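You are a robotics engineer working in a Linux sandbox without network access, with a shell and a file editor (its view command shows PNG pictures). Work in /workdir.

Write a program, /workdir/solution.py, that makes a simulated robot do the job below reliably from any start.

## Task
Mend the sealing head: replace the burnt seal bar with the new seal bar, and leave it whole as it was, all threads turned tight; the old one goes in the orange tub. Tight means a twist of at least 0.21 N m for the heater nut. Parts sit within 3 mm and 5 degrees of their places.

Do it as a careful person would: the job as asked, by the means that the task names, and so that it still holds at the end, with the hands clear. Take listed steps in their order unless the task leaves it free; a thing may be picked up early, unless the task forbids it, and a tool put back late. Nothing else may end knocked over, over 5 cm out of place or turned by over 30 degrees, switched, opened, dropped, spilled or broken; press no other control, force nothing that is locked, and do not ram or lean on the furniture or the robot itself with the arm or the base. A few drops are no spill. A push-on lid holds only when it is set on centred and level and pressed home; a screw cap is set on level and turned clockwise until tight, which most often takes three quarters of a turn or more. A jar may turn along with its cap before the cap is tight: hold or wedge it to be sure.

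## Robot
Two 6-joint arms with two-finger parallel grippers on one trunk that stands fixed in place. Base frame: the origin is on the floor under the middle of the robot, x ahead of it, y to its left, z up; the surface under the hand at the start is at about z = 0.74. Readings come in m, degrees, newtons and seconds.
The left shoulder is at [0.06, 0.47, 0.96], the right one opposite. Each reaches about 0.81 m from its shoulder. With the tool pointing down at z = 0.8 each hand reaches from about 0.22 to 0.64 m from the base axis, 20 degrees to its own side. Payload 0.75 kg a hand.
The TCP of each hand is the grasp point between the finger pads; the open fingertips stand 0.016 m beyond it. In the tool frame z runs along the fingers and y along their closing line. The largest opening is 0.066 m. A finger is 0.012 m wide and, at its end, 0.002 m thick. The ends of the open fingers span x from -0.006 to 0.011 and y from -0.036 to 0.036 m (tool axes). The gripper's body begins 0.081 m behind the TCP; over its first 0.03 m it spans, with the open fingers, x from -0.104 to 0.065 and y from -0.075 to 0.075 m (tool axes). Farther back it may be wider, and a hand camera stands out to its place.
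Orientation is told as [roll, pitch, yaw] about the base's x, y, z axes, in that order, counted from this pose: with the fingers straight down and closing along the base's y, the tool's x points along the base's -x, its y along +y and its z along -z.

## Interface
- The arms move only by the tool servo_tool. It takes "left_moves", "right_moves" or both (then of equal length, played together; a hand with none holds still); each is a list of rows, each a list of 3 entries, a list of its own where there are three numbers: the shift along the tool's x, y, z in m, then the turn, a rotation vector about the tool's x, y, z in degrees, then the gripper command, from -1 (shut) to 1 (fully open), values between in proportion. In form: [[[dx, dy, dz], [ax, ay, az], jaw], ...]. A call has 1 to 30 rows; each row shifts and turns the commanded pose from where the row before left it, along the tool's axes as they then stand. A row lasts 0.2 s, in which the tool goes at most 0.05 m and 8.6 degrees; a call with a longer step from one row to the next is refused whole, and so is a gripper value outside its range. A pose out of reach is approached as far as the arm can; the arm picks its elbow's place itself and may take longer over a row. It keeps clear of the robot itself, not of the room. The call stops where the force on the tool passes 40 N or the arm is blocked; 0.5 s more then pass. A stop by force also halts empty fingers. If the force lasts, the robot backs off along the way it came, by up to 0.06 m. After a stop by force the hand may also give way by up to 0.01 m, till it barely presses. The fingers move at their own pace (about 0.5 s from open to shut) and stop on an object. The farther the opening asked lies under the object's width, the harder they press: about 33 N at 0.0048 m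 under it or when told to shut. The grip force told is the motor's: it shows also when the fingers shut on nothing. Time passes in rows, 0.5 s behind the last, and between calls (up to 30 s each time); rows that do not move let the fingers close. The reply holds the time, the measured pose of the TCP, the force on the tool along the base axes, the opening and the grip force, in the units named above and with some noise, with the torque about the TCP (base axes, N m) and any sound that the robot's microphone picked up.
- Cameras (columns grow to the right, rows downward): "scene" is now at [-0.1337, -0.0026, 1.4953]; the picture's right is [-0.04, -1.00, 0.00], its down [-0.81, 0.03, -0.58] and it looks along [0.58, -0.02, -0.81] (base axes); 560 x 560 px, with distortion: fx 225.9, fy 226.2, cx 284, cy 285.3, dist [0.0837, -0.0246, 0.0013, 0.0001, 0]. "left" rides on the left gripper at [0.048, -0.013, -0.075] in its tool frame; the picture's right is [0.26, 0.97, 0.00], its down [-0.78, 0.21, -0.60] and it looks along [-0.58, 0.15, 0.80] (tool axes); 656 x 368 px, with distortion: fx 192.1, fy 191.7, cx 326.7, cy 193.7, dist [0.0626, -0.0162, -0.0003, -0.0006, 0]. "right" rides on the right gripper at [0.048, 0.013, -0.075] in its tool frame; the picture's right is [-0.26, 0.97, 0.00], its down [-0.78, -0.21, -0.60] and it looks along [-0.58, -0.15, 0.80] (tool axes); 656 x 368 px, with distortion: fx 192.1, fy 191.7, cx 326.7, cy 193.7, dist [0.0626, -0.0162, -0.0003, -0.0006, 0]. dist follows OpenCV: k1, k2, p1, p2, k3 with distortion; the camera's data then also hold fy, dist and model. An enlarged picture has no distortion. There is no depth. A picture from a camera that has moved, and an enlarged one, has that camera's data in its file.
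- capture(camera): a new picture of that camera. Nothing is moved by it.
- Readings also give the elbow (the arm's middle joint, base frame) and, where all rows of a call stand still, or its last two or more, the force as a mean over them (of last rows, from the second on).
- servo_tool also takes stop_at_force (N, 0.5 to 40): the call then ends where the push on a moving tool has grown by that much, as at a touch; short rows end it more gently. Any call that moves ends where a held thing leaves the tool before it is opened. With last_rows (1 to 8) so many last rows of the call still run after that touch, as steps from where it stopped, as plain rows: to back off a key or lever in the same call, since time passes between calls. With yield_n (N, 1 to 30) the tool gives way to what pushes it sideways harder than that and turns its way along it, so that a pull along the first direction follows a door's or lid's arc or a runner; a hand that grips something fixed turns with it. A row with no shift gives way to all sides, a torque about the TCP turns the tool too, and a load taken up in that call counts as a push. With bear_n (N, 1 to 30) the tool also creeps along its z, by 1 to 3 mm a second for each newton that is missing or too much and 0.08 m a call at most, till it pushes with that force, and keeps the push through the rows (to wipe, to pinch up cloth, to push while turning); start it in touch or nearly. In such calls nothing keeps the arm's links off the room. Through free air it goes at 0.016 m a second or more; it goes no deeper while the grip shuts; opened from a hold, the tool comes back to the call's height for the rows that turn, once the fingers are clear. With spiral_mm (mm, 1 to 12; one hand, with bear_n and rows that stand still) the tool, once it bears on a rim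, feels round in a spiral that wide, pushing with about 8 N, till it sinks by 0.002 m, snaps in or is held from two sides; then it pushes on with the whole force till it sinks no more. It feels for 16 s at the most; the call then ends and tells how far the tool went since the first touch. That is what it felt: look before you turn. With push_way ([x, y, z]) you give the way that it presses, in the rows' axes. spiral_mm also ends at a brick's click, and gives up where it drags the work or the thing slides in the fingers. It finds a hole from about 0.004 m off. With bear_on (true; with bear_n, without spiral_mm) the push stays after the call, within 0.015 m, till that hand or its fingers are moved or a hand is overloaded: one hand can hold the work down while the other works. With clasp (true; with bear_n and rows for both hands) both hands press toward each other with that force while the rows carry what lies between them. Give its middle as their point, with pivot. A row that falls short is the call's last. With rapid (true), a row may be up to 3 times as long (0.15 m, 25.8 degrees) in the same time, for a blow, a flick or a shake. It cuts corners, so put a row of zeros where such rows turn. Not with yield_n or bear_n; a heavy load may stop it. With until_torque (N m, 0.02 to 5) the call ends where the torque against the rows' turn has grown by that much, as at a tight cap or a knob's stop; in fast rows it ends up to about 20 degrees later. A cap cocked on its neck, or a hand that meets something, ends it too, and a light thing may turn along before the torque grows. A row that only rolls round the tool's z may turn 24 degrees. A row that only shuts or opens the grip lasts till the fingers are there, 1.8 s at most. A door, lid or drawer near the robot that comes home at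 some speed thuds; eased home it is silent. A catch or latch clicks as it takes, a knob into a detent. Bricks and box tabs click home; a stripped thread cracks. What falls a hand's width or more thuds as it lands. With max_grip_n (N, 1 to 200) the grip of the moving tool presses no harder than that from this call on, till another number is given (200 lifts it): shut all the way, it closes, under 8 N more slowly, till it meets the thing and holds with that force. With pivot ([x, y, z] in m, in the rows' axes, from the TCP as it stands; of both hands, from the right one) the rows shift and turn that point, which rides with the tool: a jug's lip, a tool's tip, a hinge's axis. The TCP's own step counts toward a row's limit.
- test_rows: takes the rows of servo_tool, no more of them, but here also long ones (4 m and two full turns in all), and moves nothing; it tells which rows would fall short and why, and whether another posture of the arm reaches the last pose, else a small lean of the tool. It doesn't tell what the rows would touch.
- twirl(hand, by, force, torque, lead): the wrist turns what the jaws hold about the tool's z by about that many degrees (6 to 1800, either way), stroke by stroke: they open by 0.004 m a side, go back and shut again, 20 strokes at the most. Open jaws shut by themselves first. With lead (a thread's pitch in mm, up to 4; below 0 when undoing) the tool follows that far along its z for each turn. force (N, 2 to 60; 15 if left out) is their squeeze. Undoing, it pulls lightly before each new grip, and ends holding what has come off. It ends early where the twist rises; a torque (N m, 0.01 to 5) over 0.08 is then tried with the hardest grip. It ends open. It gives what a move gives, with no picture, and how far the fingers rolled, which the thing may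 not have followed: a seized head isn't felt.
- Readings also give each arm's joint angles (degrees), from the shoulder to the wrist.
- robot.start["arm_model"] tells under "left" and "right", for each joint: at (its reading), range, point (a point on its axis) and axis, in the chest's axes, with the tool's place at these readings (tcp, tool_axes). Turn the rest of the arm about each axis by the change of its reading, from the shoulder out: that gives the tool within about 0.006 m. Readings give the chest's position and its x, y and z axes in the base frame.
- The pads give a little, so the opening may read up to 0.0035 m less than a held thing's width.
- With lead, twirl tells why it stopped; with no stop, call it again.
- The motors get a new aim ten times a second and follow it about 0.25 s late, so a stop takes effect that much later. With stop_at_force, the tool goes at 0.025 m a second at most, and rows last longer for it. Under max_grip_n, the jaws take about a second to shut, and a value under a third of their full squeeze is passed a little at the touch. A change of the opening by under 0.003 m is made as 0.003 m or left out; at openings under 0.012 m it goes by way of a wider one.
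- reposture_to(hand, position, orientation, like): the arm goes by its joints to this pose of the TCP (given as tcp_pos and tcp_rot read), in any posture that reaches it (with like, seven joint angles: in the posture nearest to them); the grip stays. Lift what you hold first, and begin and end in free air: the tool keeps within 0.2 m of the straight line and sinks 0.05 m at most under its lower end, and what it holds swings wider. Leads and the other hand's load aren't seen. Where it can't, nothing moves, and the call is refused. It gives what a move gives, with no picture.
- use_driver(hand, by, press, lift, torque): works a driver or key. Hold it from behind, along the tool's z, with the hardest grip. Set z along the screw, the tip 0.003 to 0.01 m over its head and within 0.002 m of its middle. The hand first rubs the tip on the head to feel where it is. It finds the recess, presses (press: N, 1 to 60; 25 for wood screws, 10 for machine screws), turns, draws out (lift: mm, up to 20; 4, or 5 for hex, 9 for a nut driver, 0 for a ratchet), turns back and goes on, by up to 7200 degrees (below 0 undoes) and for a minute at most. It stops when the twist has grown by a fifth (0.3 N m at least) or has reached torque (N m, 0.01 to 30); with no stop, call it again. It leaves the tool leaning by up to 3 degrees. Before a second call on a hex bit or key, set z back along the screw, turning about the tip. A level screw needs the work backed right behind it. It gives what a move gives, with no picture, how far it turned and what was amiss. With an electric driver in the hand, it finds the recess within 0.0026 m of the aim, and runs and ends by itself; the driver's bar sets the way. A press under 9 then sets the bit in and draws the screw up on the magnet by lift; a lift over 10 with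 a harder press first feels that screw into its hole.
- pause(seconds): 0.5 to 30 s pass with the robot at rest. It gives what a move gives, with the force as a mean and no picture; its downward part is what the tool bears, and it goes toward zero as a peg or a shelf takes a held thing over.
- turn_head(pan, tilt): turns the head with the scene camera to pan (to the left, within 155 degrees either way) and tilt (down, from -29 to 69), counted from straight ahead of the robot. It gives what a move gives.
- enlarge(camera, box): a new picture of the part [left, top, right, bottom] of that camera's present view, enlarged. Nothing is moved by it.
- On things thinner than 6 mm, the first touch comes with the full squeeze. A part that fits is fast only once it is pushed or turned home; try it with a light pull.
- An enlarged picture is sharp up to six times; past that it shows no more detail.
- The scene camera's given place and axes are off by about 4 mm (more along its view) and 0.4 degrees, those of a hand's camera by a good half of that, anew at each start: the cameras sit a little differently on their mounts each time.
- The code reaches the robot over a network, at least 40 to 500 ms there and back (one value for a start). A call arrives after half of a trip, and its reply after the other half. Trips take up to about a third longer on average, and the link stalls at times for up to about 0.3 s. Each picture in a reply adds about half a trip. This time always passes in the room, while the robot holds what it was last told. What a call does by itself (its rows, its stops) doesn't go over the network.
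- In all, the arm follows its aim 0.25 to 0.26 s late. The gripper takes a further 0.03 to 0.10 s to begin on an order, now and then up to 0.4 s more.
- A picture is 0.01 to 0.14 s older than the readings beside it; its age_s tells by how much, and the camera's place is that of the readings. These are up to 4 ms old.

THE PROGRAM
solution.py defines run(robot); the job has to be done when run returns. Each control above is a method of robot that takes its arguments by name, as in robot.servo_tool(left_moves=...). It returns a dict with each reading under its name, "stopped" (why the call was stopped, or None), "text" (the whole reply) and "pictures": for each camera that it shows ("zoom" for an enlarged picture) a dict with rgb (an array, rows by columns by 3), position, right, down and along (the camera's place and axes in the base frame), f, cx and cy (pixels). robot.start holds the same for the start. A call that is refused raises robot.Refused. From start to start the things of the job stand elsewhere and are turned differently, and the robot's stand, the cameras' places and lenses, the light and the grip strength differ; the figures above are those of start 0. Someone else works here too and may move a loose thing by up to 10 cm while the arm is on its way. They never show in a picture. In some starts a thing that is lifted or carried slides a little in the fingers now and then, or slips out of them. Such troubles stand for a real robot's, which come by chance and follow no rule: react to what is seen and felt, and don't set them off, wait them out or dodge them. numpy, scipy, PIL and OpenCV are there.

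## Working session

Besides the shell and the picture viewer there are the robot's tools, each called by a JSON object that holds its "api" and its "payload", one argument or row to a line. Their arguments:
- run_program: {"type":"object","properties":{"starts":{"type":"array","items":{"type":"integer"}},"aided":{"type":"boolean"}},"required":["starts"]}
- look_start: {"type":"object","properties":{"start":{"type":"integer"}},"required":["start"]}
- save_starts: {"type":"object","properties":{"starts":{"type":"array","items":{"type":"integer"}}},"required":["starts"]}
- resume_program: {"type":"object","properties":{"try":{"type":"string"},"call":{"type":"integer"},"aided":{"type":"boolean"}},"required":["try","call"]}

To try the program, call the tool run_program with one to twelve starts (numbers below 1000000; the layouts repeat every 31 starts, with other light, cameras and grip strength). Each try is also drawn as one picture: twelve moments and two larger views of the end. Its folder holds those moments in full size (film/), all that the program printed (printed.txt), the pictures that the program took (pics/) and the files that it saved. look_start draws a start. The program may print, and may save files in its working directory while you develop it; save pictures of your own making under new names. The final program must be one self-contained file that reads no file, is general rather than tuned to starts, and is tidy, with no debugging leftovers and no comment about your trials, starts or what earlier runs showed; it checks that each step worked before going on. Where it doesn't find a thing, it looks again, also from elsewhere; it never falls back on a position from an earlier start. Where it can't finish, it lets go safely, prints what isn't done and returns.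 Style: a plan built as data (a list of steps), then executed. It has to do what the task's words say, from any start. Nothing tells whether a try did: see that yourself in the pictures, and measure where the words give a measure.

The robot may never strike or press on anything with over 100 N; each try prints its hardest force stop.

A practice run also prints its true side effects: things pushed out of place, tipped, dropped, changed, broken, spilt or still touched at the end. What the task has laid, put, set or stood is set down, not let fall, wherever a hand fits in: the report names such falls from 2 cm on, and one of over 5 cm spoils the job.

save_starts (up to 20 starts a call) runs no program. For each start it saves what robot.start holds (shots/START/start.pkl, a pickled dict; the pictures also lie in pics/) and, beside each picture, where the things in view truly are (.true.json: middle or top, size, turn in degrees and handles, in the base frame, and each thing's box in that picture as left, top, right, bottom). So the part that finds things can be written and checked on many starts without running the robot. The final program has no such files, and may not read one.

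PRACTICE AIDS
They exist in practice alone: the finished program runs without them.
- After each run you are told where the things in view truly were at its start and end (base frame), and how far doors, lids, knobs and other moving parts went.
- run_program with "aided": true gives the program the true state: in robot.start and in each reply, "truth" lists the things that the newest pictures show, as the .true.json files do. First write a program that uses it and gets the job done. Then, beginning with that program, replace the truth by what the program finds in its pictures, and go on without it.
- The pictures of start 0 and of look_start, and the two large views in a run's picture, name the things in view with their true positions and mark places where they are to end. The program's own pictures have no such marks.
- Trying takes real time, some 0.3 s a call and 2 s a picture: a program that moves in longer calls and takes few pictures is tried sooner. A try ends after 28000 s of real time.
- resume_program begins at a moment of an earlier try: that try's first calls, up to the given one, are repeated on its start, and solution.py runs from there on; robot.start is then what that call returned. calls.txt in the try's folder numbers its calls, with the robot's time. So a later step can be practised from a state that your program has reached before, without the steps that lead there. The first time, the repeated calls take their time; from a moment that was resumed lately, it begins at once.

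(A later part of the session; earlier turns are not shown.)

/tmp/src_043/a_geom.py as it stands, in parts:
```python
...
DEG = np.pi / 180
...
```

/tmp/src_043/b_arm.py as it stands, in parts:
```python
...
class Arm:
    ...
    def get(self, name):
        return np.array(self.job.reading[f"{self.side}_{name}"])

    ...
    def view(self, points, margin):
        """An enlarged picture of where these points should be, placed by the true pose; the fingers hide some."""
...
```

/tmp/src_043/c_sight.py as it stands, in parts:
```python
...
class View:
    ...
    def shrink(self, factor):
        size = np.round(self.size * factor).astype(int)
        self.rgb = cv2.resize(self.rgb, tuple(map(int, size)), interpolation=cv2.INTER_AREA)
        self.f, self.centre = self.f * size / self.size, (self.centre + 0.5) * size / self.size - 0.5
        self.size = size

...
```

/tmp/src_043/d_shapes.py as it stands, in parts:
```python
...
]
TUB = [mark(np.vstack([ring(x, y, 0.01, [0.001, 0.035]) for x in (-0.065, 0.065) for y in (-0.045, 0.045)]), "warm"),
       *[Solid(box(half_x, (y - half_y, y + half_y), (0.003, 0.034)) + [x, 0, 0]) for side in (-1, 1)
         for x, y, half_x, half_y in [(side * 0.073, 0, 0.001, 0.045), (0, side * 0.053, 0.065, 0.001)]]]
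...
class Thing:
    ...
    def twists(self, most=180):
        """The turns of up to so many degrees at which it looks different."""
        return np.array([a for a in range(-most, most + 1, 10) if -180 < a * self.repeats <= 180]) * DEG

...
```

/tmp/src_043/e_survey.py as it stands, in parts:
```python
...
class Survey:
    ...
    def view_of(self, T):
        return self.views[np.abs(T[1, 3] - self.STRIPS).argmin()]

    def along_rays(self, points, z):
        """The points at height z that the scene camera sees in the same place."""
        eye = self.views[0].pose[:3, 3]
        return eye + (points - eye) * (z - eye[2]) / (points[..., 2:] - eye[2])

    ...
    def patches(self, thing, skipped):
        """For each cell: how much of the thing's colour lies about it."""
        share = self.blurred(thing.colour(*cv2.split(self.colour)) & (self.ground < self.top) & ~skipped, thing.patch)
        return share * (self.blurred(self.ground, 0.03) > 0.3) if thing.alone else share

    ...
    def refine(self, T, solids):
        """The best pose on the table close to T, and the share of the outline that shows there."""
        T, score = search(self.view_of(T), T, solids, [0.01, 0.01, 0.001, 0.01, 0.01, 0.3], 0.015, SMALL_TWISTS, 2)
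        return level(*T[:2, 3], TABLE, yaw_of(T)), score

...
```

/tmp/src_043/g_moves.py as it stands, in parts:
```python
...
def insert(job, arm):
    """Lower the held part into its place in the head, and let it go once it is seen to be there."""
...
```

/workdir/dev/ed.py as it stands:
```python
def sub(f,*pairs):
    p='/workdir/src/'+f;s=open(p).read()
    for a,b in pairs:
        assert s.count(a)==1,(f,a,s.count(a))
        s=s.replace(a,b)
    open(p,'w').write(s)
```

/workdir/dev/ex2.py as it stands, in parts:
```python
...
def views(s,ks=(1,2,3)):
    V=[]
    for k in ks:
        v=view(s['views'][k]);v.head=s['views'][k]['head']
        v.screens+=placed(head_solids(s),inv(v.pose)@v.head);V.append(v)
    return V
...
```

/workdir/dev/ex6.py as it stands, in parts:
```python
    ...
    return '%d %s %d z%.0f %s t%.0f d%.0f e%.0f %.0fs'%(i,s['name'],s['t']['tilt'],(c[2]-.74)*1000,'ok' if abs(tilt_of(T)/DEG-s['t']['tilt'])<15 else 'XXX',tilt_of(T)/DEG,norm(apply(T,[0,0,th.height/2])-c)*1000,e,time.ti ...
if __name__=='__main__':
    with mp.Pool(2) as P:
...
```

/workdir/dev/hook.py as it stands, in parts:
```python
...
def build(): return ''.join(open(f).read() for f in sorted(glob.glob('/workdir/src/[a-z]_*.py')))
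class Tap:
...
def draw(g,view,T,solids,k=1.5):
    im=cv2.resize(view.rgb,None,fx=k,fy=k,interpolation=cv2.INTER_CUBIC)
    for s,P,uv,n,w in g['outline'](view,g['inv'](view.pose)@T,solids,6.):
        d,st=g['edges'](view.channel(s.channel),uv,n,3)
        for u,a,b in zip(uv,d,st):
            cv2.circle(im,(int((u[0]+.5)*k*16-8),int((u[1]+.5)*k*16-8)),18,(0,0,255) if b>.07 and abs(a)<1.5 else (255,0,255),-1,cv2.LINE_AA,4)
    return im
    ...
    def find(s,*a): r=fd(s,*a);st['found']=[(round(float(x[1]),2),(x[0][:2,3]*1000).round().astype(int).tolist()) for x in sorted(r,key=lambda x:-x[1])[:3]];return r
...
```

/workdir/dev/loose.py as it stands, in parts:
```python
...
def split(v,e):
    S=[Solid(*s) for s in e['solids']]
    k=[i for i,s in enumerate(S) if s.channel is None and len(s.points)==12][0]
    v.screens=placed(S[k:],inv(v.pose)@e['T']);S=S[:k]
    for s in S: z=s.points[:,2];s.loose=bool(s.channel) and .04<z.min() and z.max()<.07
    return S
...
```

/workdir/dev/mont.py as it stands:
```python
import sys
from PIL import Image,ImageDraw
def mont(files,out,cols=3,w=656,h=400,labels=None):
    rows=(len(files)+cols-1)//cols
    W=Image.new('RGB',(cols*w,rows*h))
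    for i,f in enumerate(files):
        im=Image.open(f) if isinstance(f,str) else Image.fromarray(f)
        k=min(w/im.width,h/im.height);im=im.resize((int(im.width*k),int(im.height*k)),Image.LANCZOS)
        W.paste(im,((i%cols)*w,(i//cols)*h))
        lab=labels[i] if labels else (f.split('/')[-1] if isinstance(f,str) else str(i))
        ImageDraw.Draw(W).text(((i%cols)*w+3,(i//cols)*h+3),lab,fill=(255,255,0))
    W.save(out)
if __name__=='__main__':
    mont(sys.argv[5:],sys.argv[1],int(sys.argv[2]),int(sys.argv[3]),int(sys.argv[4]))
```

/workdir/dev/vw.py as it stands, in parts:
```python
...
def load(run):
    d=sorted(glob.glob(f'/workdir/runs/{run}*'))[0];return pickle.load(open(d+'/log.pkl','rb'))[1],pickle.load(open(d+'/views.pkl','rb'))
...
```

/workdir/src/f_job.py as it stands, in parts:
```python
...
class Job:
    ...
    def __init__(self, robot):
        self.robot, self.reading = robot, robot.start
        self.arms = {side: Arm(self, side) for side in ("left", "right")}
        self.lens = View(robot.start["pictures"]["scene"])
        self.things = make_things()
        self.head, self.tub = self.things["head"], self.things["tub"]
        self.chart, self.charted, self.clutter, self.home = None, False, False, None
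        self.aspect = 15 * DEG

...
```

View /workdir/dev/a.png

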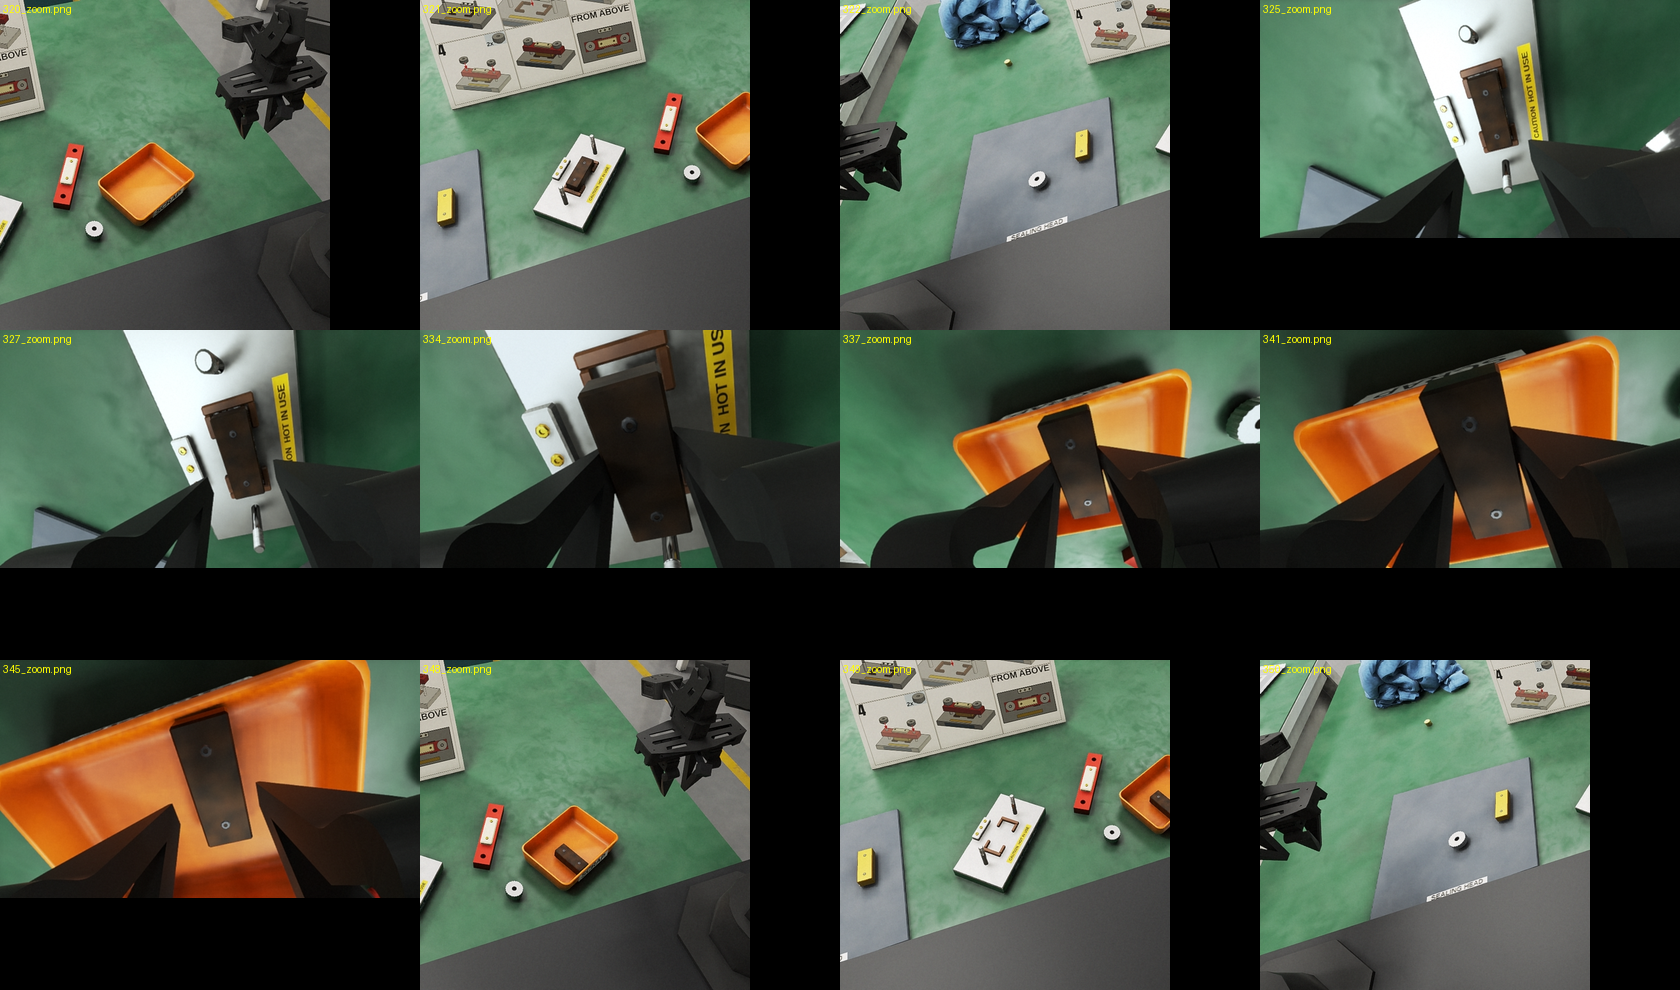

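```bash
cd /workdir && cat runs/043_start102/pics/320_zoom.json; echo; cat > dev/pp.py <<'E'
"""helpers for the pictures of plain runs"""
import sys,json,glob,numpy as np
from PIL import Image
sys.path.insert(0,'/workdir/dev')
from hook import build,draw
g={};exec(build(),g)
def pic(f):
    j=json.load(open(f[:-4]+'.json'));j['rgb']=np.array(Image.open(f).convert('RGB'));return j
def surveys(d):
    """numbers of the first pictures of all maps in a run"""
    fs=sorted(glob.glob(d+'/pics/*_zoom.json'),key=lambda f:int(f.split('/')[-1].split('_')[0]))
    sc=[f[:-5]+'.png' for f in fs if json.load(open(f))['position'][2]>1.3]
    return [sc[i:i+3] for i in range(0,len(sc)-2,3)]
def chart(files): return g['Survey']([g['View'](pic(f)) for f in files])
E
cat > dev/tub1.py <<'E'
from pp import *
import cv2
d='/workdir/runs/043_start102'
for fs in surveys(d)[:9]:
    c=chart(fs);t=g['make_things']()['tub']
    f=c.find(t,t.solids,c.patches(t,c.top<0))
    T,r=g['best'](f)
    o=[c.refine(T@g['level'](0,0,0,a),t.solids) for a in (0,np.pi/2)]
    print(fs[0][-12:],(T[:2,3]*1000).round(),'%.0f'%(g['yaw_of'](T)*57.3),'%.2f'%r,[((x[:2,3]*1000).round(),round(g['yaw_of'](x)*57.3),round(s,2)) for x,s in o])
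E
cd dev && python3 tub1.py
```

```text
{"position": [-0.1295, -0.026, 1.5074], "right": [-0.3175, -0.9483, 0.0], "down": [-0.6766, 0.2265, -0.7006], "along": [0.6644, -0.2224, -0.7135], "f": 844.7, "cx": 128.0, "cy": 189.8, "age_s": 0.042}
008_zoom.png [ 325. -318.] 23 0.91 [(array([ 325., -318.]), 23, 0.49), (array([ 326., -318.]), 113, 0.02)]
041_zoom.png [ 325. -318.] 23 0.93 [(array([ 325., -318.]), 23, 0.5), (array([ 326., -318.]), 113, 0.02)]
158_zoom.png [ 325. -318.] 23 0.92 [(array([ 325., -318.]), 23, 0.49), (array([ 326., -318.]), 113, 0.02)]
273_zoom.png [ 326. -318.] 23 0.94 [(array([ 325., -318.]), 23, 0.48), (array([ 326., -318.]), 113, 0.02)]
297_zoom.png [ 325. -318.] 23 0.92 [(array([ 325., -318.]), 23, 0.49), (array([ 326., -318.]), 113, 0.02)]
320_zoom.png [ 325. -318.] 23 0.92 [(array([ 325., -318.]), 23, 0.48), (array([ 326., -318.]), 113, 0.02)]
348_zoom.png [ 315. -322.] 25 0.82 [(array([ 315., -322.]), 25, 0.44), (array([ 314., -324.]), 118, 0.02)]
393_zoom.png [ 315. -322.] 25 0.81 [(array([ 315., -322.]), 25, 0.43), (array([ 315., -322.]), 115, 0.0)]
437_zoom.png [ 315. -322.] 25 0.83 [(array([ 315., -322.]), 25, 0.41), (array([ 315., -323.]), 116, 0.02)]
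```

```bash
cd /workdir/dev && cat > tub2.py <<'E'
from pp import *
import cv2
d='/workdir/runs/043_start102'
fs=surveys(d)[0]
c=chart(fs);t=g['make_things']()['tub']
P=c.patches(t,c.top<0)
peak=np.unravel_index(P.argmax(),P.shape);places=c.along_rays(c.points,0.74+0.0175);print(places[peak],P.max())
T=g['level'](*places[peak][:2],.74)
for G in g['guesses'](c.view_of(T),T,t.solids,0.015+0.6*t.length,t.twists(),8):
    R=g['level'](*c.along_rays(G[:3,3],.74),g['yaw_of'](G));x,s=c.refine(R,t.solids)
    print((R[:2,3]*1000).round(),round(g['yaw_of'](R)*57.3),(x[:2,3]*1000).round(),round(g['yaw_of'](x)*57.3),round(s,2))
R=g['level'](.347,-.315,.74,-67/57.3);x,s=c.refine(R,t.solids);print((x[:2,3]*1000).round(),round(g['yaw_of'](x)*57.3),round(s,2))
v=c.view_of(T)
m=(t.colour(*cv2.split(c.colour))*255).astype(np.uint8)
a=draw(g,v,x,t.solids,2);b=cv2.resize(np.dstack([m,(P*255).astype(np.uint8),c.ground*100]),None,fx=1.5,fy=1.5)
from mont import mont
mont([a,b],'b.png',2,840,700)
E
python3 tub2.py
```

```text
[ 0.35 -0.33  0.76] 0.86761504
[ 358. -326.] -70 [ 359. -327.] -69 0.2
[ 350. -328.] -60 [ 352. -329.] -67 0.36
[ 348. -327.] -80 [ 348. -327.] -75 0.16
[ 329. -316.] 20 [ 325. -318.] 23 0.48
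[ 328. -318.] 30 [ 325. -318.] 23 0.48
[ 343. -330.] -50 [ 344. -331.] -53 0.11
[ 370. -298.] 20 [ 372. -298.] 23 0.36
[ 341. -346.] 20 [ 338. -349.] 23 0.31
[ 349. -322.] -67 0.39
```

View /workdir/dev/b.png

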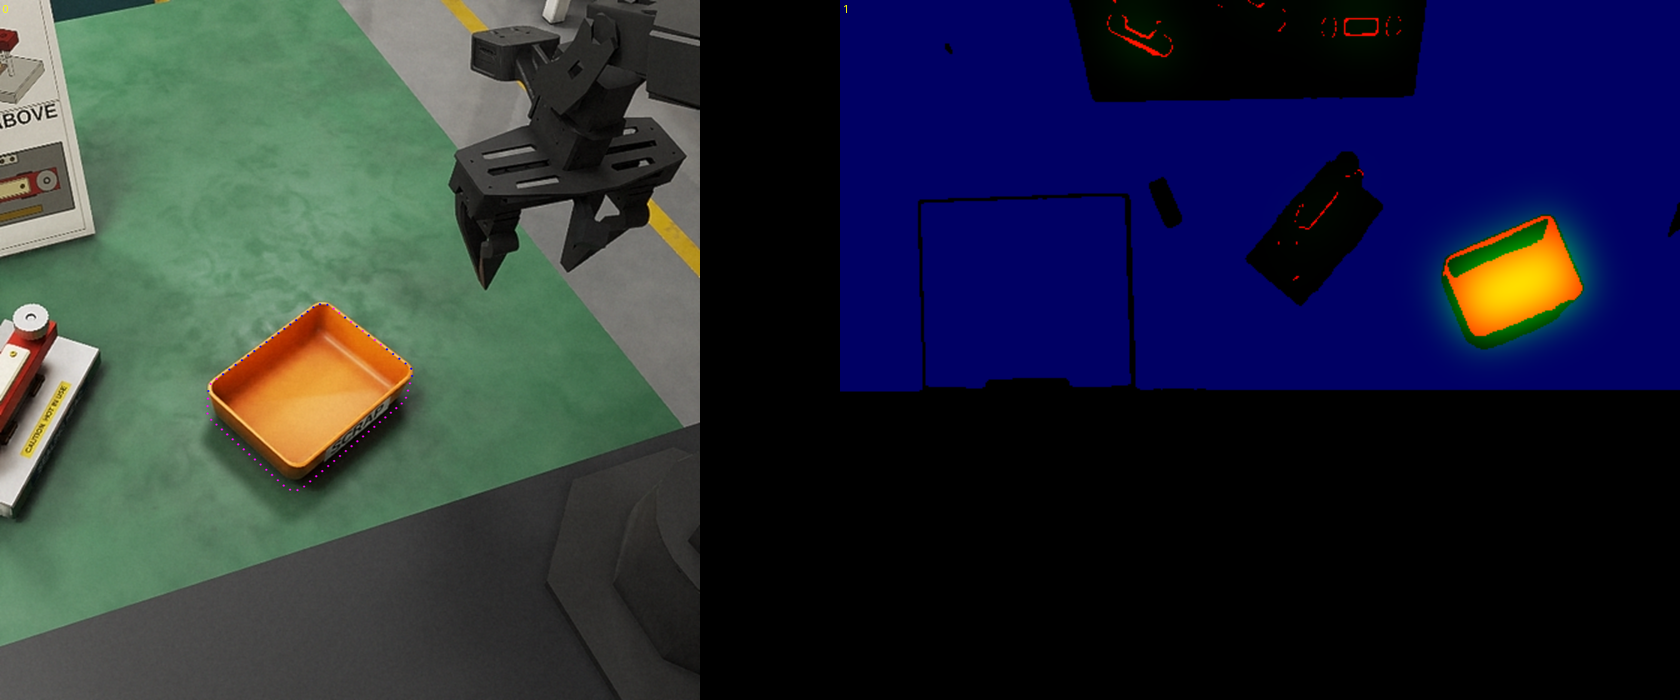

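```bash
cd /workdir/dev && ls ../runs | awk -F_ '{print $1}' | uniq -c | tr '\n' ';' ; cat > tubds.py <<'E'
import pickle,glob,numpy as np
D=[];seen=set()
for d in sorted(glob.glob('/workdir/runs/0[2-4]*'),reverse=True):
    st=d.split('start')[-1]
    if st in seen: continue
    try: start,L=pickle.load(open(d+'/log.pkl','rb'))
    except Exception as e: continue
    tr={t['name']:t for t in start.get('truth',[]) if 'centre' in t}
    sc=[(i,r) for i,(n,k,r) in enumerate(L) if n=='enlarge' and k['camera']=='scene' and not isinstance(r,str) and 'pictures' in r]
    if len(sc)<3 or sc[2][0]-sc[0][0]!=2: continue
    for _,r in sc[:3]: tr.update({t['name']:t for t in r.get('truth',[]) if 'centre' in t})
    if 'orange tub' not in tr: continue
    seen.add(st);D.append(dict(run=d[14:],pics=[r['pictures']['zoom'] for _,r in sc[:3]],truth=tr))
    print(d[14:],tr['orange tub'])
pickle.dump(D,open('tubds.pkl','wb'));print(len(D))
E
python3 tubds.py | cut -c1-200 | tail -8
```

```text
      1 003;      1 004;      1 005;      1 006;      1 007;      1 008;      1 009;      1 010;      1 011;      1 012;      1 013;      1 014;      1 015;      1 016;     12 017;      6 018;      1 019;      1 020;      1 021;      1 022;      1 023;      1 024;      1 025;      1 026;      1 027;      4 028;     12 029;      8 030;      1 031;      1 032;      1 033;      1 034;      1 035;      4 036;      1 037;      1 038;      4 039;      8 040;      8 041;     10 042;     10 043;      1 ex;029_start30 {'name': 'orange tub', 'centre': [0.377, -0.304, 0.757], 'size': [0.15, 0.11, 0.035], 'yaw': -90.0, 'tilt': 0, 'foot_top_z': [0.74, 0.775]}
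029_start26 {'name': 'orange tub', 'centre': [0.34, -0.251, 0.757], 'size': [0.15, 0.11, 0.035], 'yaw': -64.0, 'tilt': 0, 'foot_top_z': [0.74, 0.775]}
029_start22 {'name': 'orange tub', 'centre': [0.409, -0.161, 0.757], 'size': [0.15, 0.11, 0.035], 'yaw': -72.0, 'tilt': 0, 'foot_top_z': [0.74, 0.775]}
029_start19 {'name': 'orange tub', 'centre': [0.39, -0.331, 0.757], 'size': [0.15, 0.11, 0.035], 'yaw': -68.0, 'tilt': 0, 'foot_top_z': [0.74, 0.775]}
029_start12 {'name': 'orange tub', 'centre': [0.473, -0.242, 0.757], 'size': [0.15, 0.11, 0.035], 'yaw': -108.0, 'tilt': 0, 'foot_top_z': [0.74, 0.775]}
029_start11 {'name': 'orange tub', 'centre': [0.454, -0.226, 0.757], 'size': [0.15, 0.11, 0.035], 'yaw': -113.0, 'tilt': 0, 'foot_top_z': [0.74, 0.775]}
027_start0 {'name': 'orange tub', 'centre': [0.469, -0.193, 0.757], 'size': [0.15, 0.11, 0.035], 'yaw': -61.0, 'tilt': 0, 'foot_top_z': [0.74, 0.775]}
36
```

```bash
cd /workdir/dev && cat > tub3.py <<'E'
from pp import *
import cv2,pickle
D=pickle.load(open('tubds.pkl','rb'))
T43={100:(.447,-.342,-96),101:(.42,-.304,-55),102:(.347,-.315,-67),103:(.483,-.233,-99),104:(.454,-.226,-113),105:(.473,-.242,-108),106:(.413,-.316,-94),107:(.393,-.321,-116),108:(.431,-.289,-56),109:(.394,-.216,-114)}
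S=[(d['run'],g['Survey']([g['View'](p) for p in d['pics']]),(*d['truth']['orange tub']['centre'][:2],d['truth']['orange tub']['yaw'])) for d in D]
S+=[(str(k),chart(surveys('/workdir/runs/043_start%d'%k)[0]),v) for k,v in T43.items()]
mark,ring=g['mark'],g['ring']
def rr(z,hx=.065,hy=.045,r=.01): return np.vstack([ring(x,y,r,[z]) for x in(-hx,hx) for y in(-hy,hy)])
W=g['TUB'][1:]
M={'old':g['TUB'],
 'rim':[mark(rr(.035),'warm')]+W,
 'rim any':[mark(rr(.035),'any')]+W,
 'both':[mark(rr(.035),'warm'),mark(rr(.035),'any',.5)]+W,
 'taper':[mark(np.vstack([rr(.035),rr(.001,.06,.04)]),'warm'),mark(rr(.035),'any')]+W,
}
t=g['make_things']()['tub']
if __name__=='__main__':
  for name,m in M.items():
    R=[]
    for run,c,(x,y,a) in S:
        T,r=g['best'](c.find(t,m,c.patches(t,c.top<0)))
        s=c.refine(T,m)[1]
        alt=max(c.refine(T@g['level'](dx,dy,0,np.pi/2),m)[1] for dx in(-.02,.02) for dy in(-.02,.02))
        R.append([(T[0,3]-x)*1e3,(T[1,3]-y)*1e3,(g['yaw_of'](T)*57.3-a+90)%180-90,s,alt,r])
    R=np.array(R);print(name,'mean',R.mean(0),'sd',R.std(0),'min score',R[:,3].min(),'min margin',(R[:,3]-R[:,4]).min(),'minrating',R[:,5].min(),'bad',[(S[i][0],R[i].round(1)) for i in np.flatnonzero((np.abs(R[:,2])>5)|(np.hypot(R[:,0],R[:,1])>20))],flush=True)
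E
time python3 tub3.py
```

```text
old mean [ 2.35 -2.39 -3.71  0.38  0.33  0.74] sd [ 9.66  6.22 18.41  0.06  0.03  0.09] min score 0.21243531449099645 min margin -0.11641518611791402 minrating 0.5504090189933777 bad [('042_start45', array([ 20.3, -19.5,   0.6,   0.4,   0.3,   0.8])), ('042_start29', array([-7.8,  3.5, -7.3,  0.3,  0.3,  0.6])), ('042_start25', array([21.6,  0.4,  0.7,  0.3,  0.3,  0.8])), ('040_start18', array([-22.4,   3.8, -89.7,   0.4,   0.4,   0.6])), ('036_start2', array([-1.9, -5. ,  6.3,  0.2,  0.4,  0.6])), ('029_start11', array([25.5, -9.8,  0.7,  0.5,  0.3,  0.7])), ('102', array([-21.6,  -3.4, -89.9,   0.5,   0.4,   0.9]))]
rim mean [-0.97  1.43  0.05  0.62  0.38  1.  ] sd [5.73 5.59 0.64 0.07 0.03 0.08] min score 0.4316689182209664 min margin 0.07283980258962247 minrating 0.7525115013122559 bad []
rim any mean [0.03 0.78 0.17 0.63 0.39 1.02] sd [5.99 5.29 0.73 0.1  0.03 0.12] min score 0.4296230381952267 min margin -0.0403035009855367 minrating 0.7082920074462891 bad []
both mean [-0.52  1.2   0.16  0.6   0.37  0.98] sd [6.09 5.68 0.52 0.05 0.03 0.06] min score 0.5119279107965309 min margin 0.13226432273927252 minrating 0.8498730659484863 bad []
taper mean [-0.19  0.84  0.19  0.63  0.42  1.01] sd [6.09 5.5  0.62 0.09 0.04 0.09] min score 0.4828996147564815 min margin 0.056792747226982354 minrating 0.8037482500076294 bad []
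real	4m27.909s
user	4m25.540s
sys	0m11.585s
```

```bash
cd /workdir/dev && cat > tub4.py <<'E'
from pp import *
import cv2,pickle
from mont import mont
mark,ring=g['mark'],g['ring']
def rr(z,hx=.065,hy=.045,r=.01): return np.vstack([ring(x,y,r,[z]) for x in(-hx,hx) for y in(-hy,hy)])
W=g['TUB'][1:]
M={'old':g['TUB'],'both':[mark(rr(.035),'warm'),mark(rr(.035),'any',.5)]+W}
t=g['make_things']()['tub'];DEG=g['DEG'];ims=[]
for d in sorted(glob.glob('/workdir/runs/04[0-2]*')):
    try: V=pickle.load(open(d+'/views.pkl','rb'));start,L=pickle.load(open(d+'/log.pkl','rb'))
    except Exception: continue
    for n,v in V.items():
        if v['tag']!='see tub': continue
        r=L[n-1][2];view=g['View'](r['pictures']['zoom']);view.shrink(v['size'][0]/view.size[0]);view.pose=v['cam'];view.screens=[g['Solid'](p) for p in v['screens']]
        tr=[x for rr_ in [start]+[l[2] for l in L[:n] if not isinstance(l[2],str)] for x in rr_.get('truth',[]) if x['name']=='orange tub' and 'centre' in x][-1]
        out=[]
        for name,m in M.items():
            T0=g['level'](tr['centre'][0]+.006,tr['centre'][1]-.006,.74,tr['yaw']*DEG)
            T,s=g['search'](view,T0,m,[0.02,0.02,0.01,6*DEG,6*DEG,15*DEG],0.17,t.twists(10))
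            c=g['apply'](T,[0,0,.01])
            out.append('%s %.2f %s %.0f tilt %.0f'%(name,s,((c-[*tr['centre'][:2],.75])*1000).round(),(g['yaw_of'](T)/DEG-tr['yaw']+90)%180-90,g['tilt_of'](T)/DEG))
        ims.append(draw(g,view,T,m,1.5));print(d[14:],n,' | '.join(out),flush=True)
mont(ims[:16],'b.png',4,420,260)
E
python3 tub4.py
```

```text
042_start13 300 old 0.77 [  6. -10.   0.] -1 tilt 1 | both 0.66 [ 5. -7. -2.] -1 tilt 0
042_start17 266 old 0.67 [14.  0.  0.] 0 tilt 1 | both 0.64 [14.  0. -0.] 0 tilt 1
042_start25 306 old 0.53 [-0. -0. -2.] 1 tilt 1 | both 0.66 [-1. -2. -4.] 0 tilt 0
042_start27 283 old 0.67 [ 2.  4. -1.] 0 tilt 0 | both 0.68 [ 2.  4. -1.] 0 tilt 0
042_start29 266 old 0.79 [-8. -4. -5.] 1 tilt 1 | both 0.79 [-8. -5. -5.] 1 tilt 1
042_start3 268 old 0.69 [ 1.  4. -2.] 0 tilt 1 | both 0.66 [ 1.  4. -1.] 1 tilt 1
042_start45 284 old 0.79 [-2. -5. -3.] 1 tilt 2 | both 0.79 [-2. -5. -3.] 1 tilt 2
042_start49 286 old 0.88 [ 6. -1. -3.] 0 tilt 0 | both 0.84 [ 6.  1. -1.] 0 tilt 0
042_start55 308 old 0.75 [-0.  1. -2.] 1 tilt 1 | both 0.78 [-0.  1. -2.] 1 tilt 1
042_start8 268 old 0.85 [-2.  3.  1.] -1 tilt 1 | both 0.77 [-3.  3.  1.] -1 tilt 0
```

View /workdir/dev/b.png

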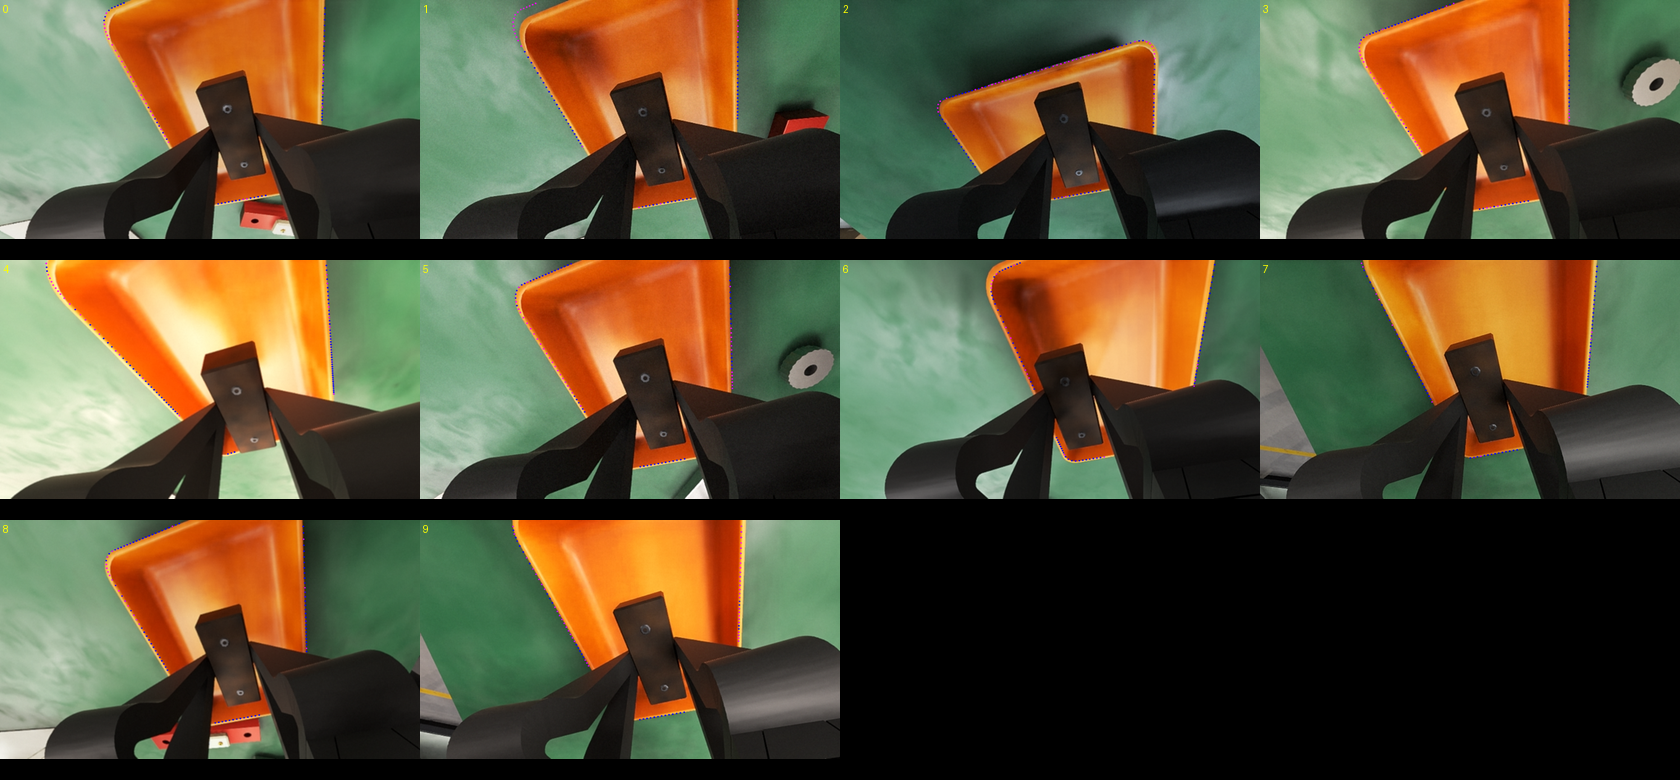

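```bash
cd /workdir && python3 - <<'E'
import sys;sys.path.insert(0,'dev')
from ed import sub
sub('d_shapes.py',('''TUB = [mark(np.vstack([ring(x, y, 0.01, [0.001, 0.035]) for x in (-0.065, 0.065) for y in (-0.045, 0.045)]), "warm"),
''','''RIM = np.vstack([ring(x, y, 0.01, [0.035]) for x in (-0.065, 0.065) for y in (-0.045, 0.045)])
TUB = [mark(RIM, "warm"), mark(RIM, "any", 0.5),
'''))
E
for d in runs/042*; do echo $d; awk '/step 17/,/step 20/' $d/trace.txt | grep -E 'felt' | cut -c1-220; done; cat dev/mk.py
```

```text
runs/042_start13
      felt 2 2 10 4 5 3 5 4 0 3 -2 3 17 31 25 30 33 21 33 38 35 | grip 32.6 []
      felt 15 18 24 24 29 34 39 30 | grip 33.3 []
      felt 27 35 40 37 | grip 33.3 []
runs/042_start17
      felt 5 10 6 5 3 8 4 9 2 4 2 15 17 28 40 30 36 | grip 33.3 []
      felt 13 18 18 21 20 27 29 38 40 | grip 32.8 []
      felt 33 41 50 | grip 33.2 []
runs/042_start25
      felt 3 4 4 5 4 0 2 1 1 0 3 1 -1 5 6 37 41 32 | grip 32.7 []
      felt 14 21 21 25 30 34 36 38 | grip 33.2 []
      felt 31 37 30 39 | grip 32.8 []
runs/042_start27
      felt 5 7 2 -1 4 3 1 0 5 3 4 12 17 29 33 36 40 | grip 32.4 []
      felt 14 22 21 27 20 25 28 31 33 35 32 40 | grip 33.4 []
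      felt 32 43 23 10 19 -3 25 14 9 3 0 1 1 2 0 6 7 6 4 6 2 2 | grip 25.4 []
      felt 36 20 35 34 37 | grip 32.5 []
runs/042_start29
      felt 2 6 9 2 5 3 -1 3 5 6 4 13 12 23 34 41 30 | grip 32.9 []
      felt 18 23 23 27 24 35 36 30 28 38 41 | grip 33.1 []
      felt 35 32 32 42 | grip 33.5 []
runs/042_start3
      felt 4 7 4 2 1 5 0 7 5 0 1 8 34 41 26 29 31 31 35 33 36 | grip 32.7 []
      felt 17 19 22 28 26 32 31 36 39 | grip 33.5 []
      felt 28 35 37 37 | grip 32.9 []
runs/042_start45
      felt 7 12 7 14 10 11 7 8 7 3 5 7 1 0 -4 16 19 24 41 24 38 | grip 32.4 []
      felt 17 20 20 21 22 24 29 30 37 42 | grip 33.4 []
      felt 27 35 32 34 37 | grip 33.0 []
runs/042_start49
      felt 6 6 3 3 -1 2 6 7 3 3 4 12 19 29 25 30 40 40 | grip 32.9 []
      felt 14 19 22 23 25 28 30 32 41 | grip 32.5 []
      felt 51 40 30 | grip 32.3 []
runs/042_start55
      felt 4 8 1 5 11 5 1 5 5 2 2 1 1 -2 3 4 5 1 5 6 8 5 3 10 29 35 40 | grip 33.4 []
      felt 24 28 39 39 | grip 33.0 []
      felt 33 39 32 | grip 32.9 []
runs/042_start8
      felt -1 4 -2 0 1 2 5 5 4 3 7 38 37 35 | grip 32.8 []
      felt 16 16 26 28 28 30 29 35 35 42 | grip 33.5 []
      felt 34 38 41 | grip 32.9 []
import sys,glob,pickle,os,time
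sys.path.insert(0,'/workdir/dev')
from hook import build
a=sys.argv[1:]+[None]*3
run=None if a[0] in(None,'-') else a[0];step=int(a[1] or 0);last=int(a[2] or 99)
os.makedirs('/workdir/dev/builds',exist_ok=True);f='/workdir/dev/builds/b%d.py'%time.time();open(f,'w').write(build())
open('/workdir/solution.py','w').write("""import sys;sys.path.insert(0,'/workdir/dev')
from hook import *
exec(compile(open(%r).read(),%r,'exec'))
run0=run
def run(robot): main(globals(),robot,%r,%d,%d)
"""%(f,f,run,step,last))
if run:
    d=sorted(glob.glob(f'/workdir/runs/{run}*'))[0];print('resume',d.split('/')[-1],'call',pickle.load(open(d+'/ck.pkl','rb'))[step][0])
```

```bash
cd /workdir && awk '/step 2 call/,/step 3 call/' runs/042_start27/trace.txt | cut -c1-170; P=runs/043_start106/pics; ls $P/0[0-6]*_zoom.png | wc -l;  python3 dev/mont.py dev/a.png 5 336 280 $(ls $P/0[0-6]*_zoom.png | head -20)
```

```text
 [step 2 call 9 t 7.3]
  10 l mv [445.  63. 890.] e [-0.7  1.4 -1.6  0.1  0.1  0.2] F [-8.  9. -2.] w 0.039
  11 see head 0.83 [12.1  3.   1. ] [ 1.4 -2.3 -0.1]
  12 l mv [443.  65. 841.] e [ 0.3  0.1 -1.5  0.1  0.1  0.2] F [ 1. -1.  2.] w 0.039
  13 see head 0.78 [-0.1  0.   0.4] [0.1 0.2 0. ]
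  14 l mv [442.  64. 825.] e [-0.2 -0.2 -0.9  0.1  0.1  0.1] F [ 1. -1.  2.] w 0.039
  14 l st [442.  64. 825.] e [-0.2 -0.2 -0.9  0.1  0.1  0.1] F [ 1. -1.  2.] w 0.039
  15 l mv [442.  63. 804.] e [-0.1 -0.5 -0.6  0.1  0.1 -0.1] F [ 2. -1.  2.] w 0.039
  15 l st [442.  63. 804.] e [-0.1 -0.5 -0.6  0.1  0.1 -0.1] F [ 2. -1.  2.] w 0.039
  stop 17 stopped in row 11 (left hand): the arm was blocked; the commanded pose is now the measured one
  17 l mv! [435.  62. 804.] e [53.4 41.5  0.   0.4 -1.   5.2] F [-1.  1.  2.] w 0.0295
  20 l mv [440.  57. 872.] e [ 4.8 -3.2 15.7 -1.4 -1.4  0.1] F [ 0. -0. -4.] w 0.0395
  21 see head 0.74 [ 0.1 -0.7 -0. ] [-0.  -0.1 -0.6]
  trouble: the head is not yet within reach
  22 anchor left True
  23 l mv [280. 439. 949.] e [ 0.2 -1.1 -1.1 -0.   0.3 -0.4] F [ 6. -1. -1.] w 0.0395
  26 locate head [(1.08, [437, 59]), (0.97, [437, 59])] [434.  62. 740.]
  26 locate tub [(0.8, [506, -226]), (0.6, [507, -222]), (0.54, [506, -228])] [ 506. -227.  740.]
  27 l mv [434.  63. 895.] e [ 0.4  1.3  3.1 -0.1 -0.2  0.1] F [-9.  8. -1.] w 0.0395
  28 see head 0.80 [-0.  -0.4 -0.3] [-0.  -0.1 -0.1]
  29 l mv [433.  62. 841.] e [-0.6 -0.5 -0.6  0.   0.  -0.3] F [ 1. -1.  3.] w 0.0395
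  30 see head 0.71 [-0.  -0.2  0.3] [-0.2  0.   0. ]
  31 l mv [435.  64. 825.] e [ 1.3  1.3 -0.7  0.  -0.1 -0. ] F [ 1. -2.  3.] w 0.0395
  31 l st [435.  64. 825.] e [ 1.3  1.3 -0.7  0.  -0.1 -0. ] F [ 1. -2.  3.] w 0.0395
  32 l mv [434.  62. 803.] e [-0.3 -0.5 -1.5 -0.1  0.   0.1] F [-1.  1.  3.] w 0.0395
  32 l st [434.  62. 803.] e [-0.3 -0.5 -1.5 -0.1  0.   0.1] F [-1.  1.  3.] w 0.0395
  34 l mv! [386.  17. 803.] e [ 5.6  1.8  1.1  0.1 -0.3 -0.9] F [ -0.  21. -10.] w 0.0295
  37 l mv [388.  16. 857.] e [ 1.5 -1.2  2.9 -0.2 -0.2  0.1] F [ 1. -0. -4.] w 0.0395
  38 see head 0.78 [-0.4  0.4  0.2] [ 0.1  0.  -0.1]
undo the left nut
 [step 3 call 38 t 62.2]
18
```

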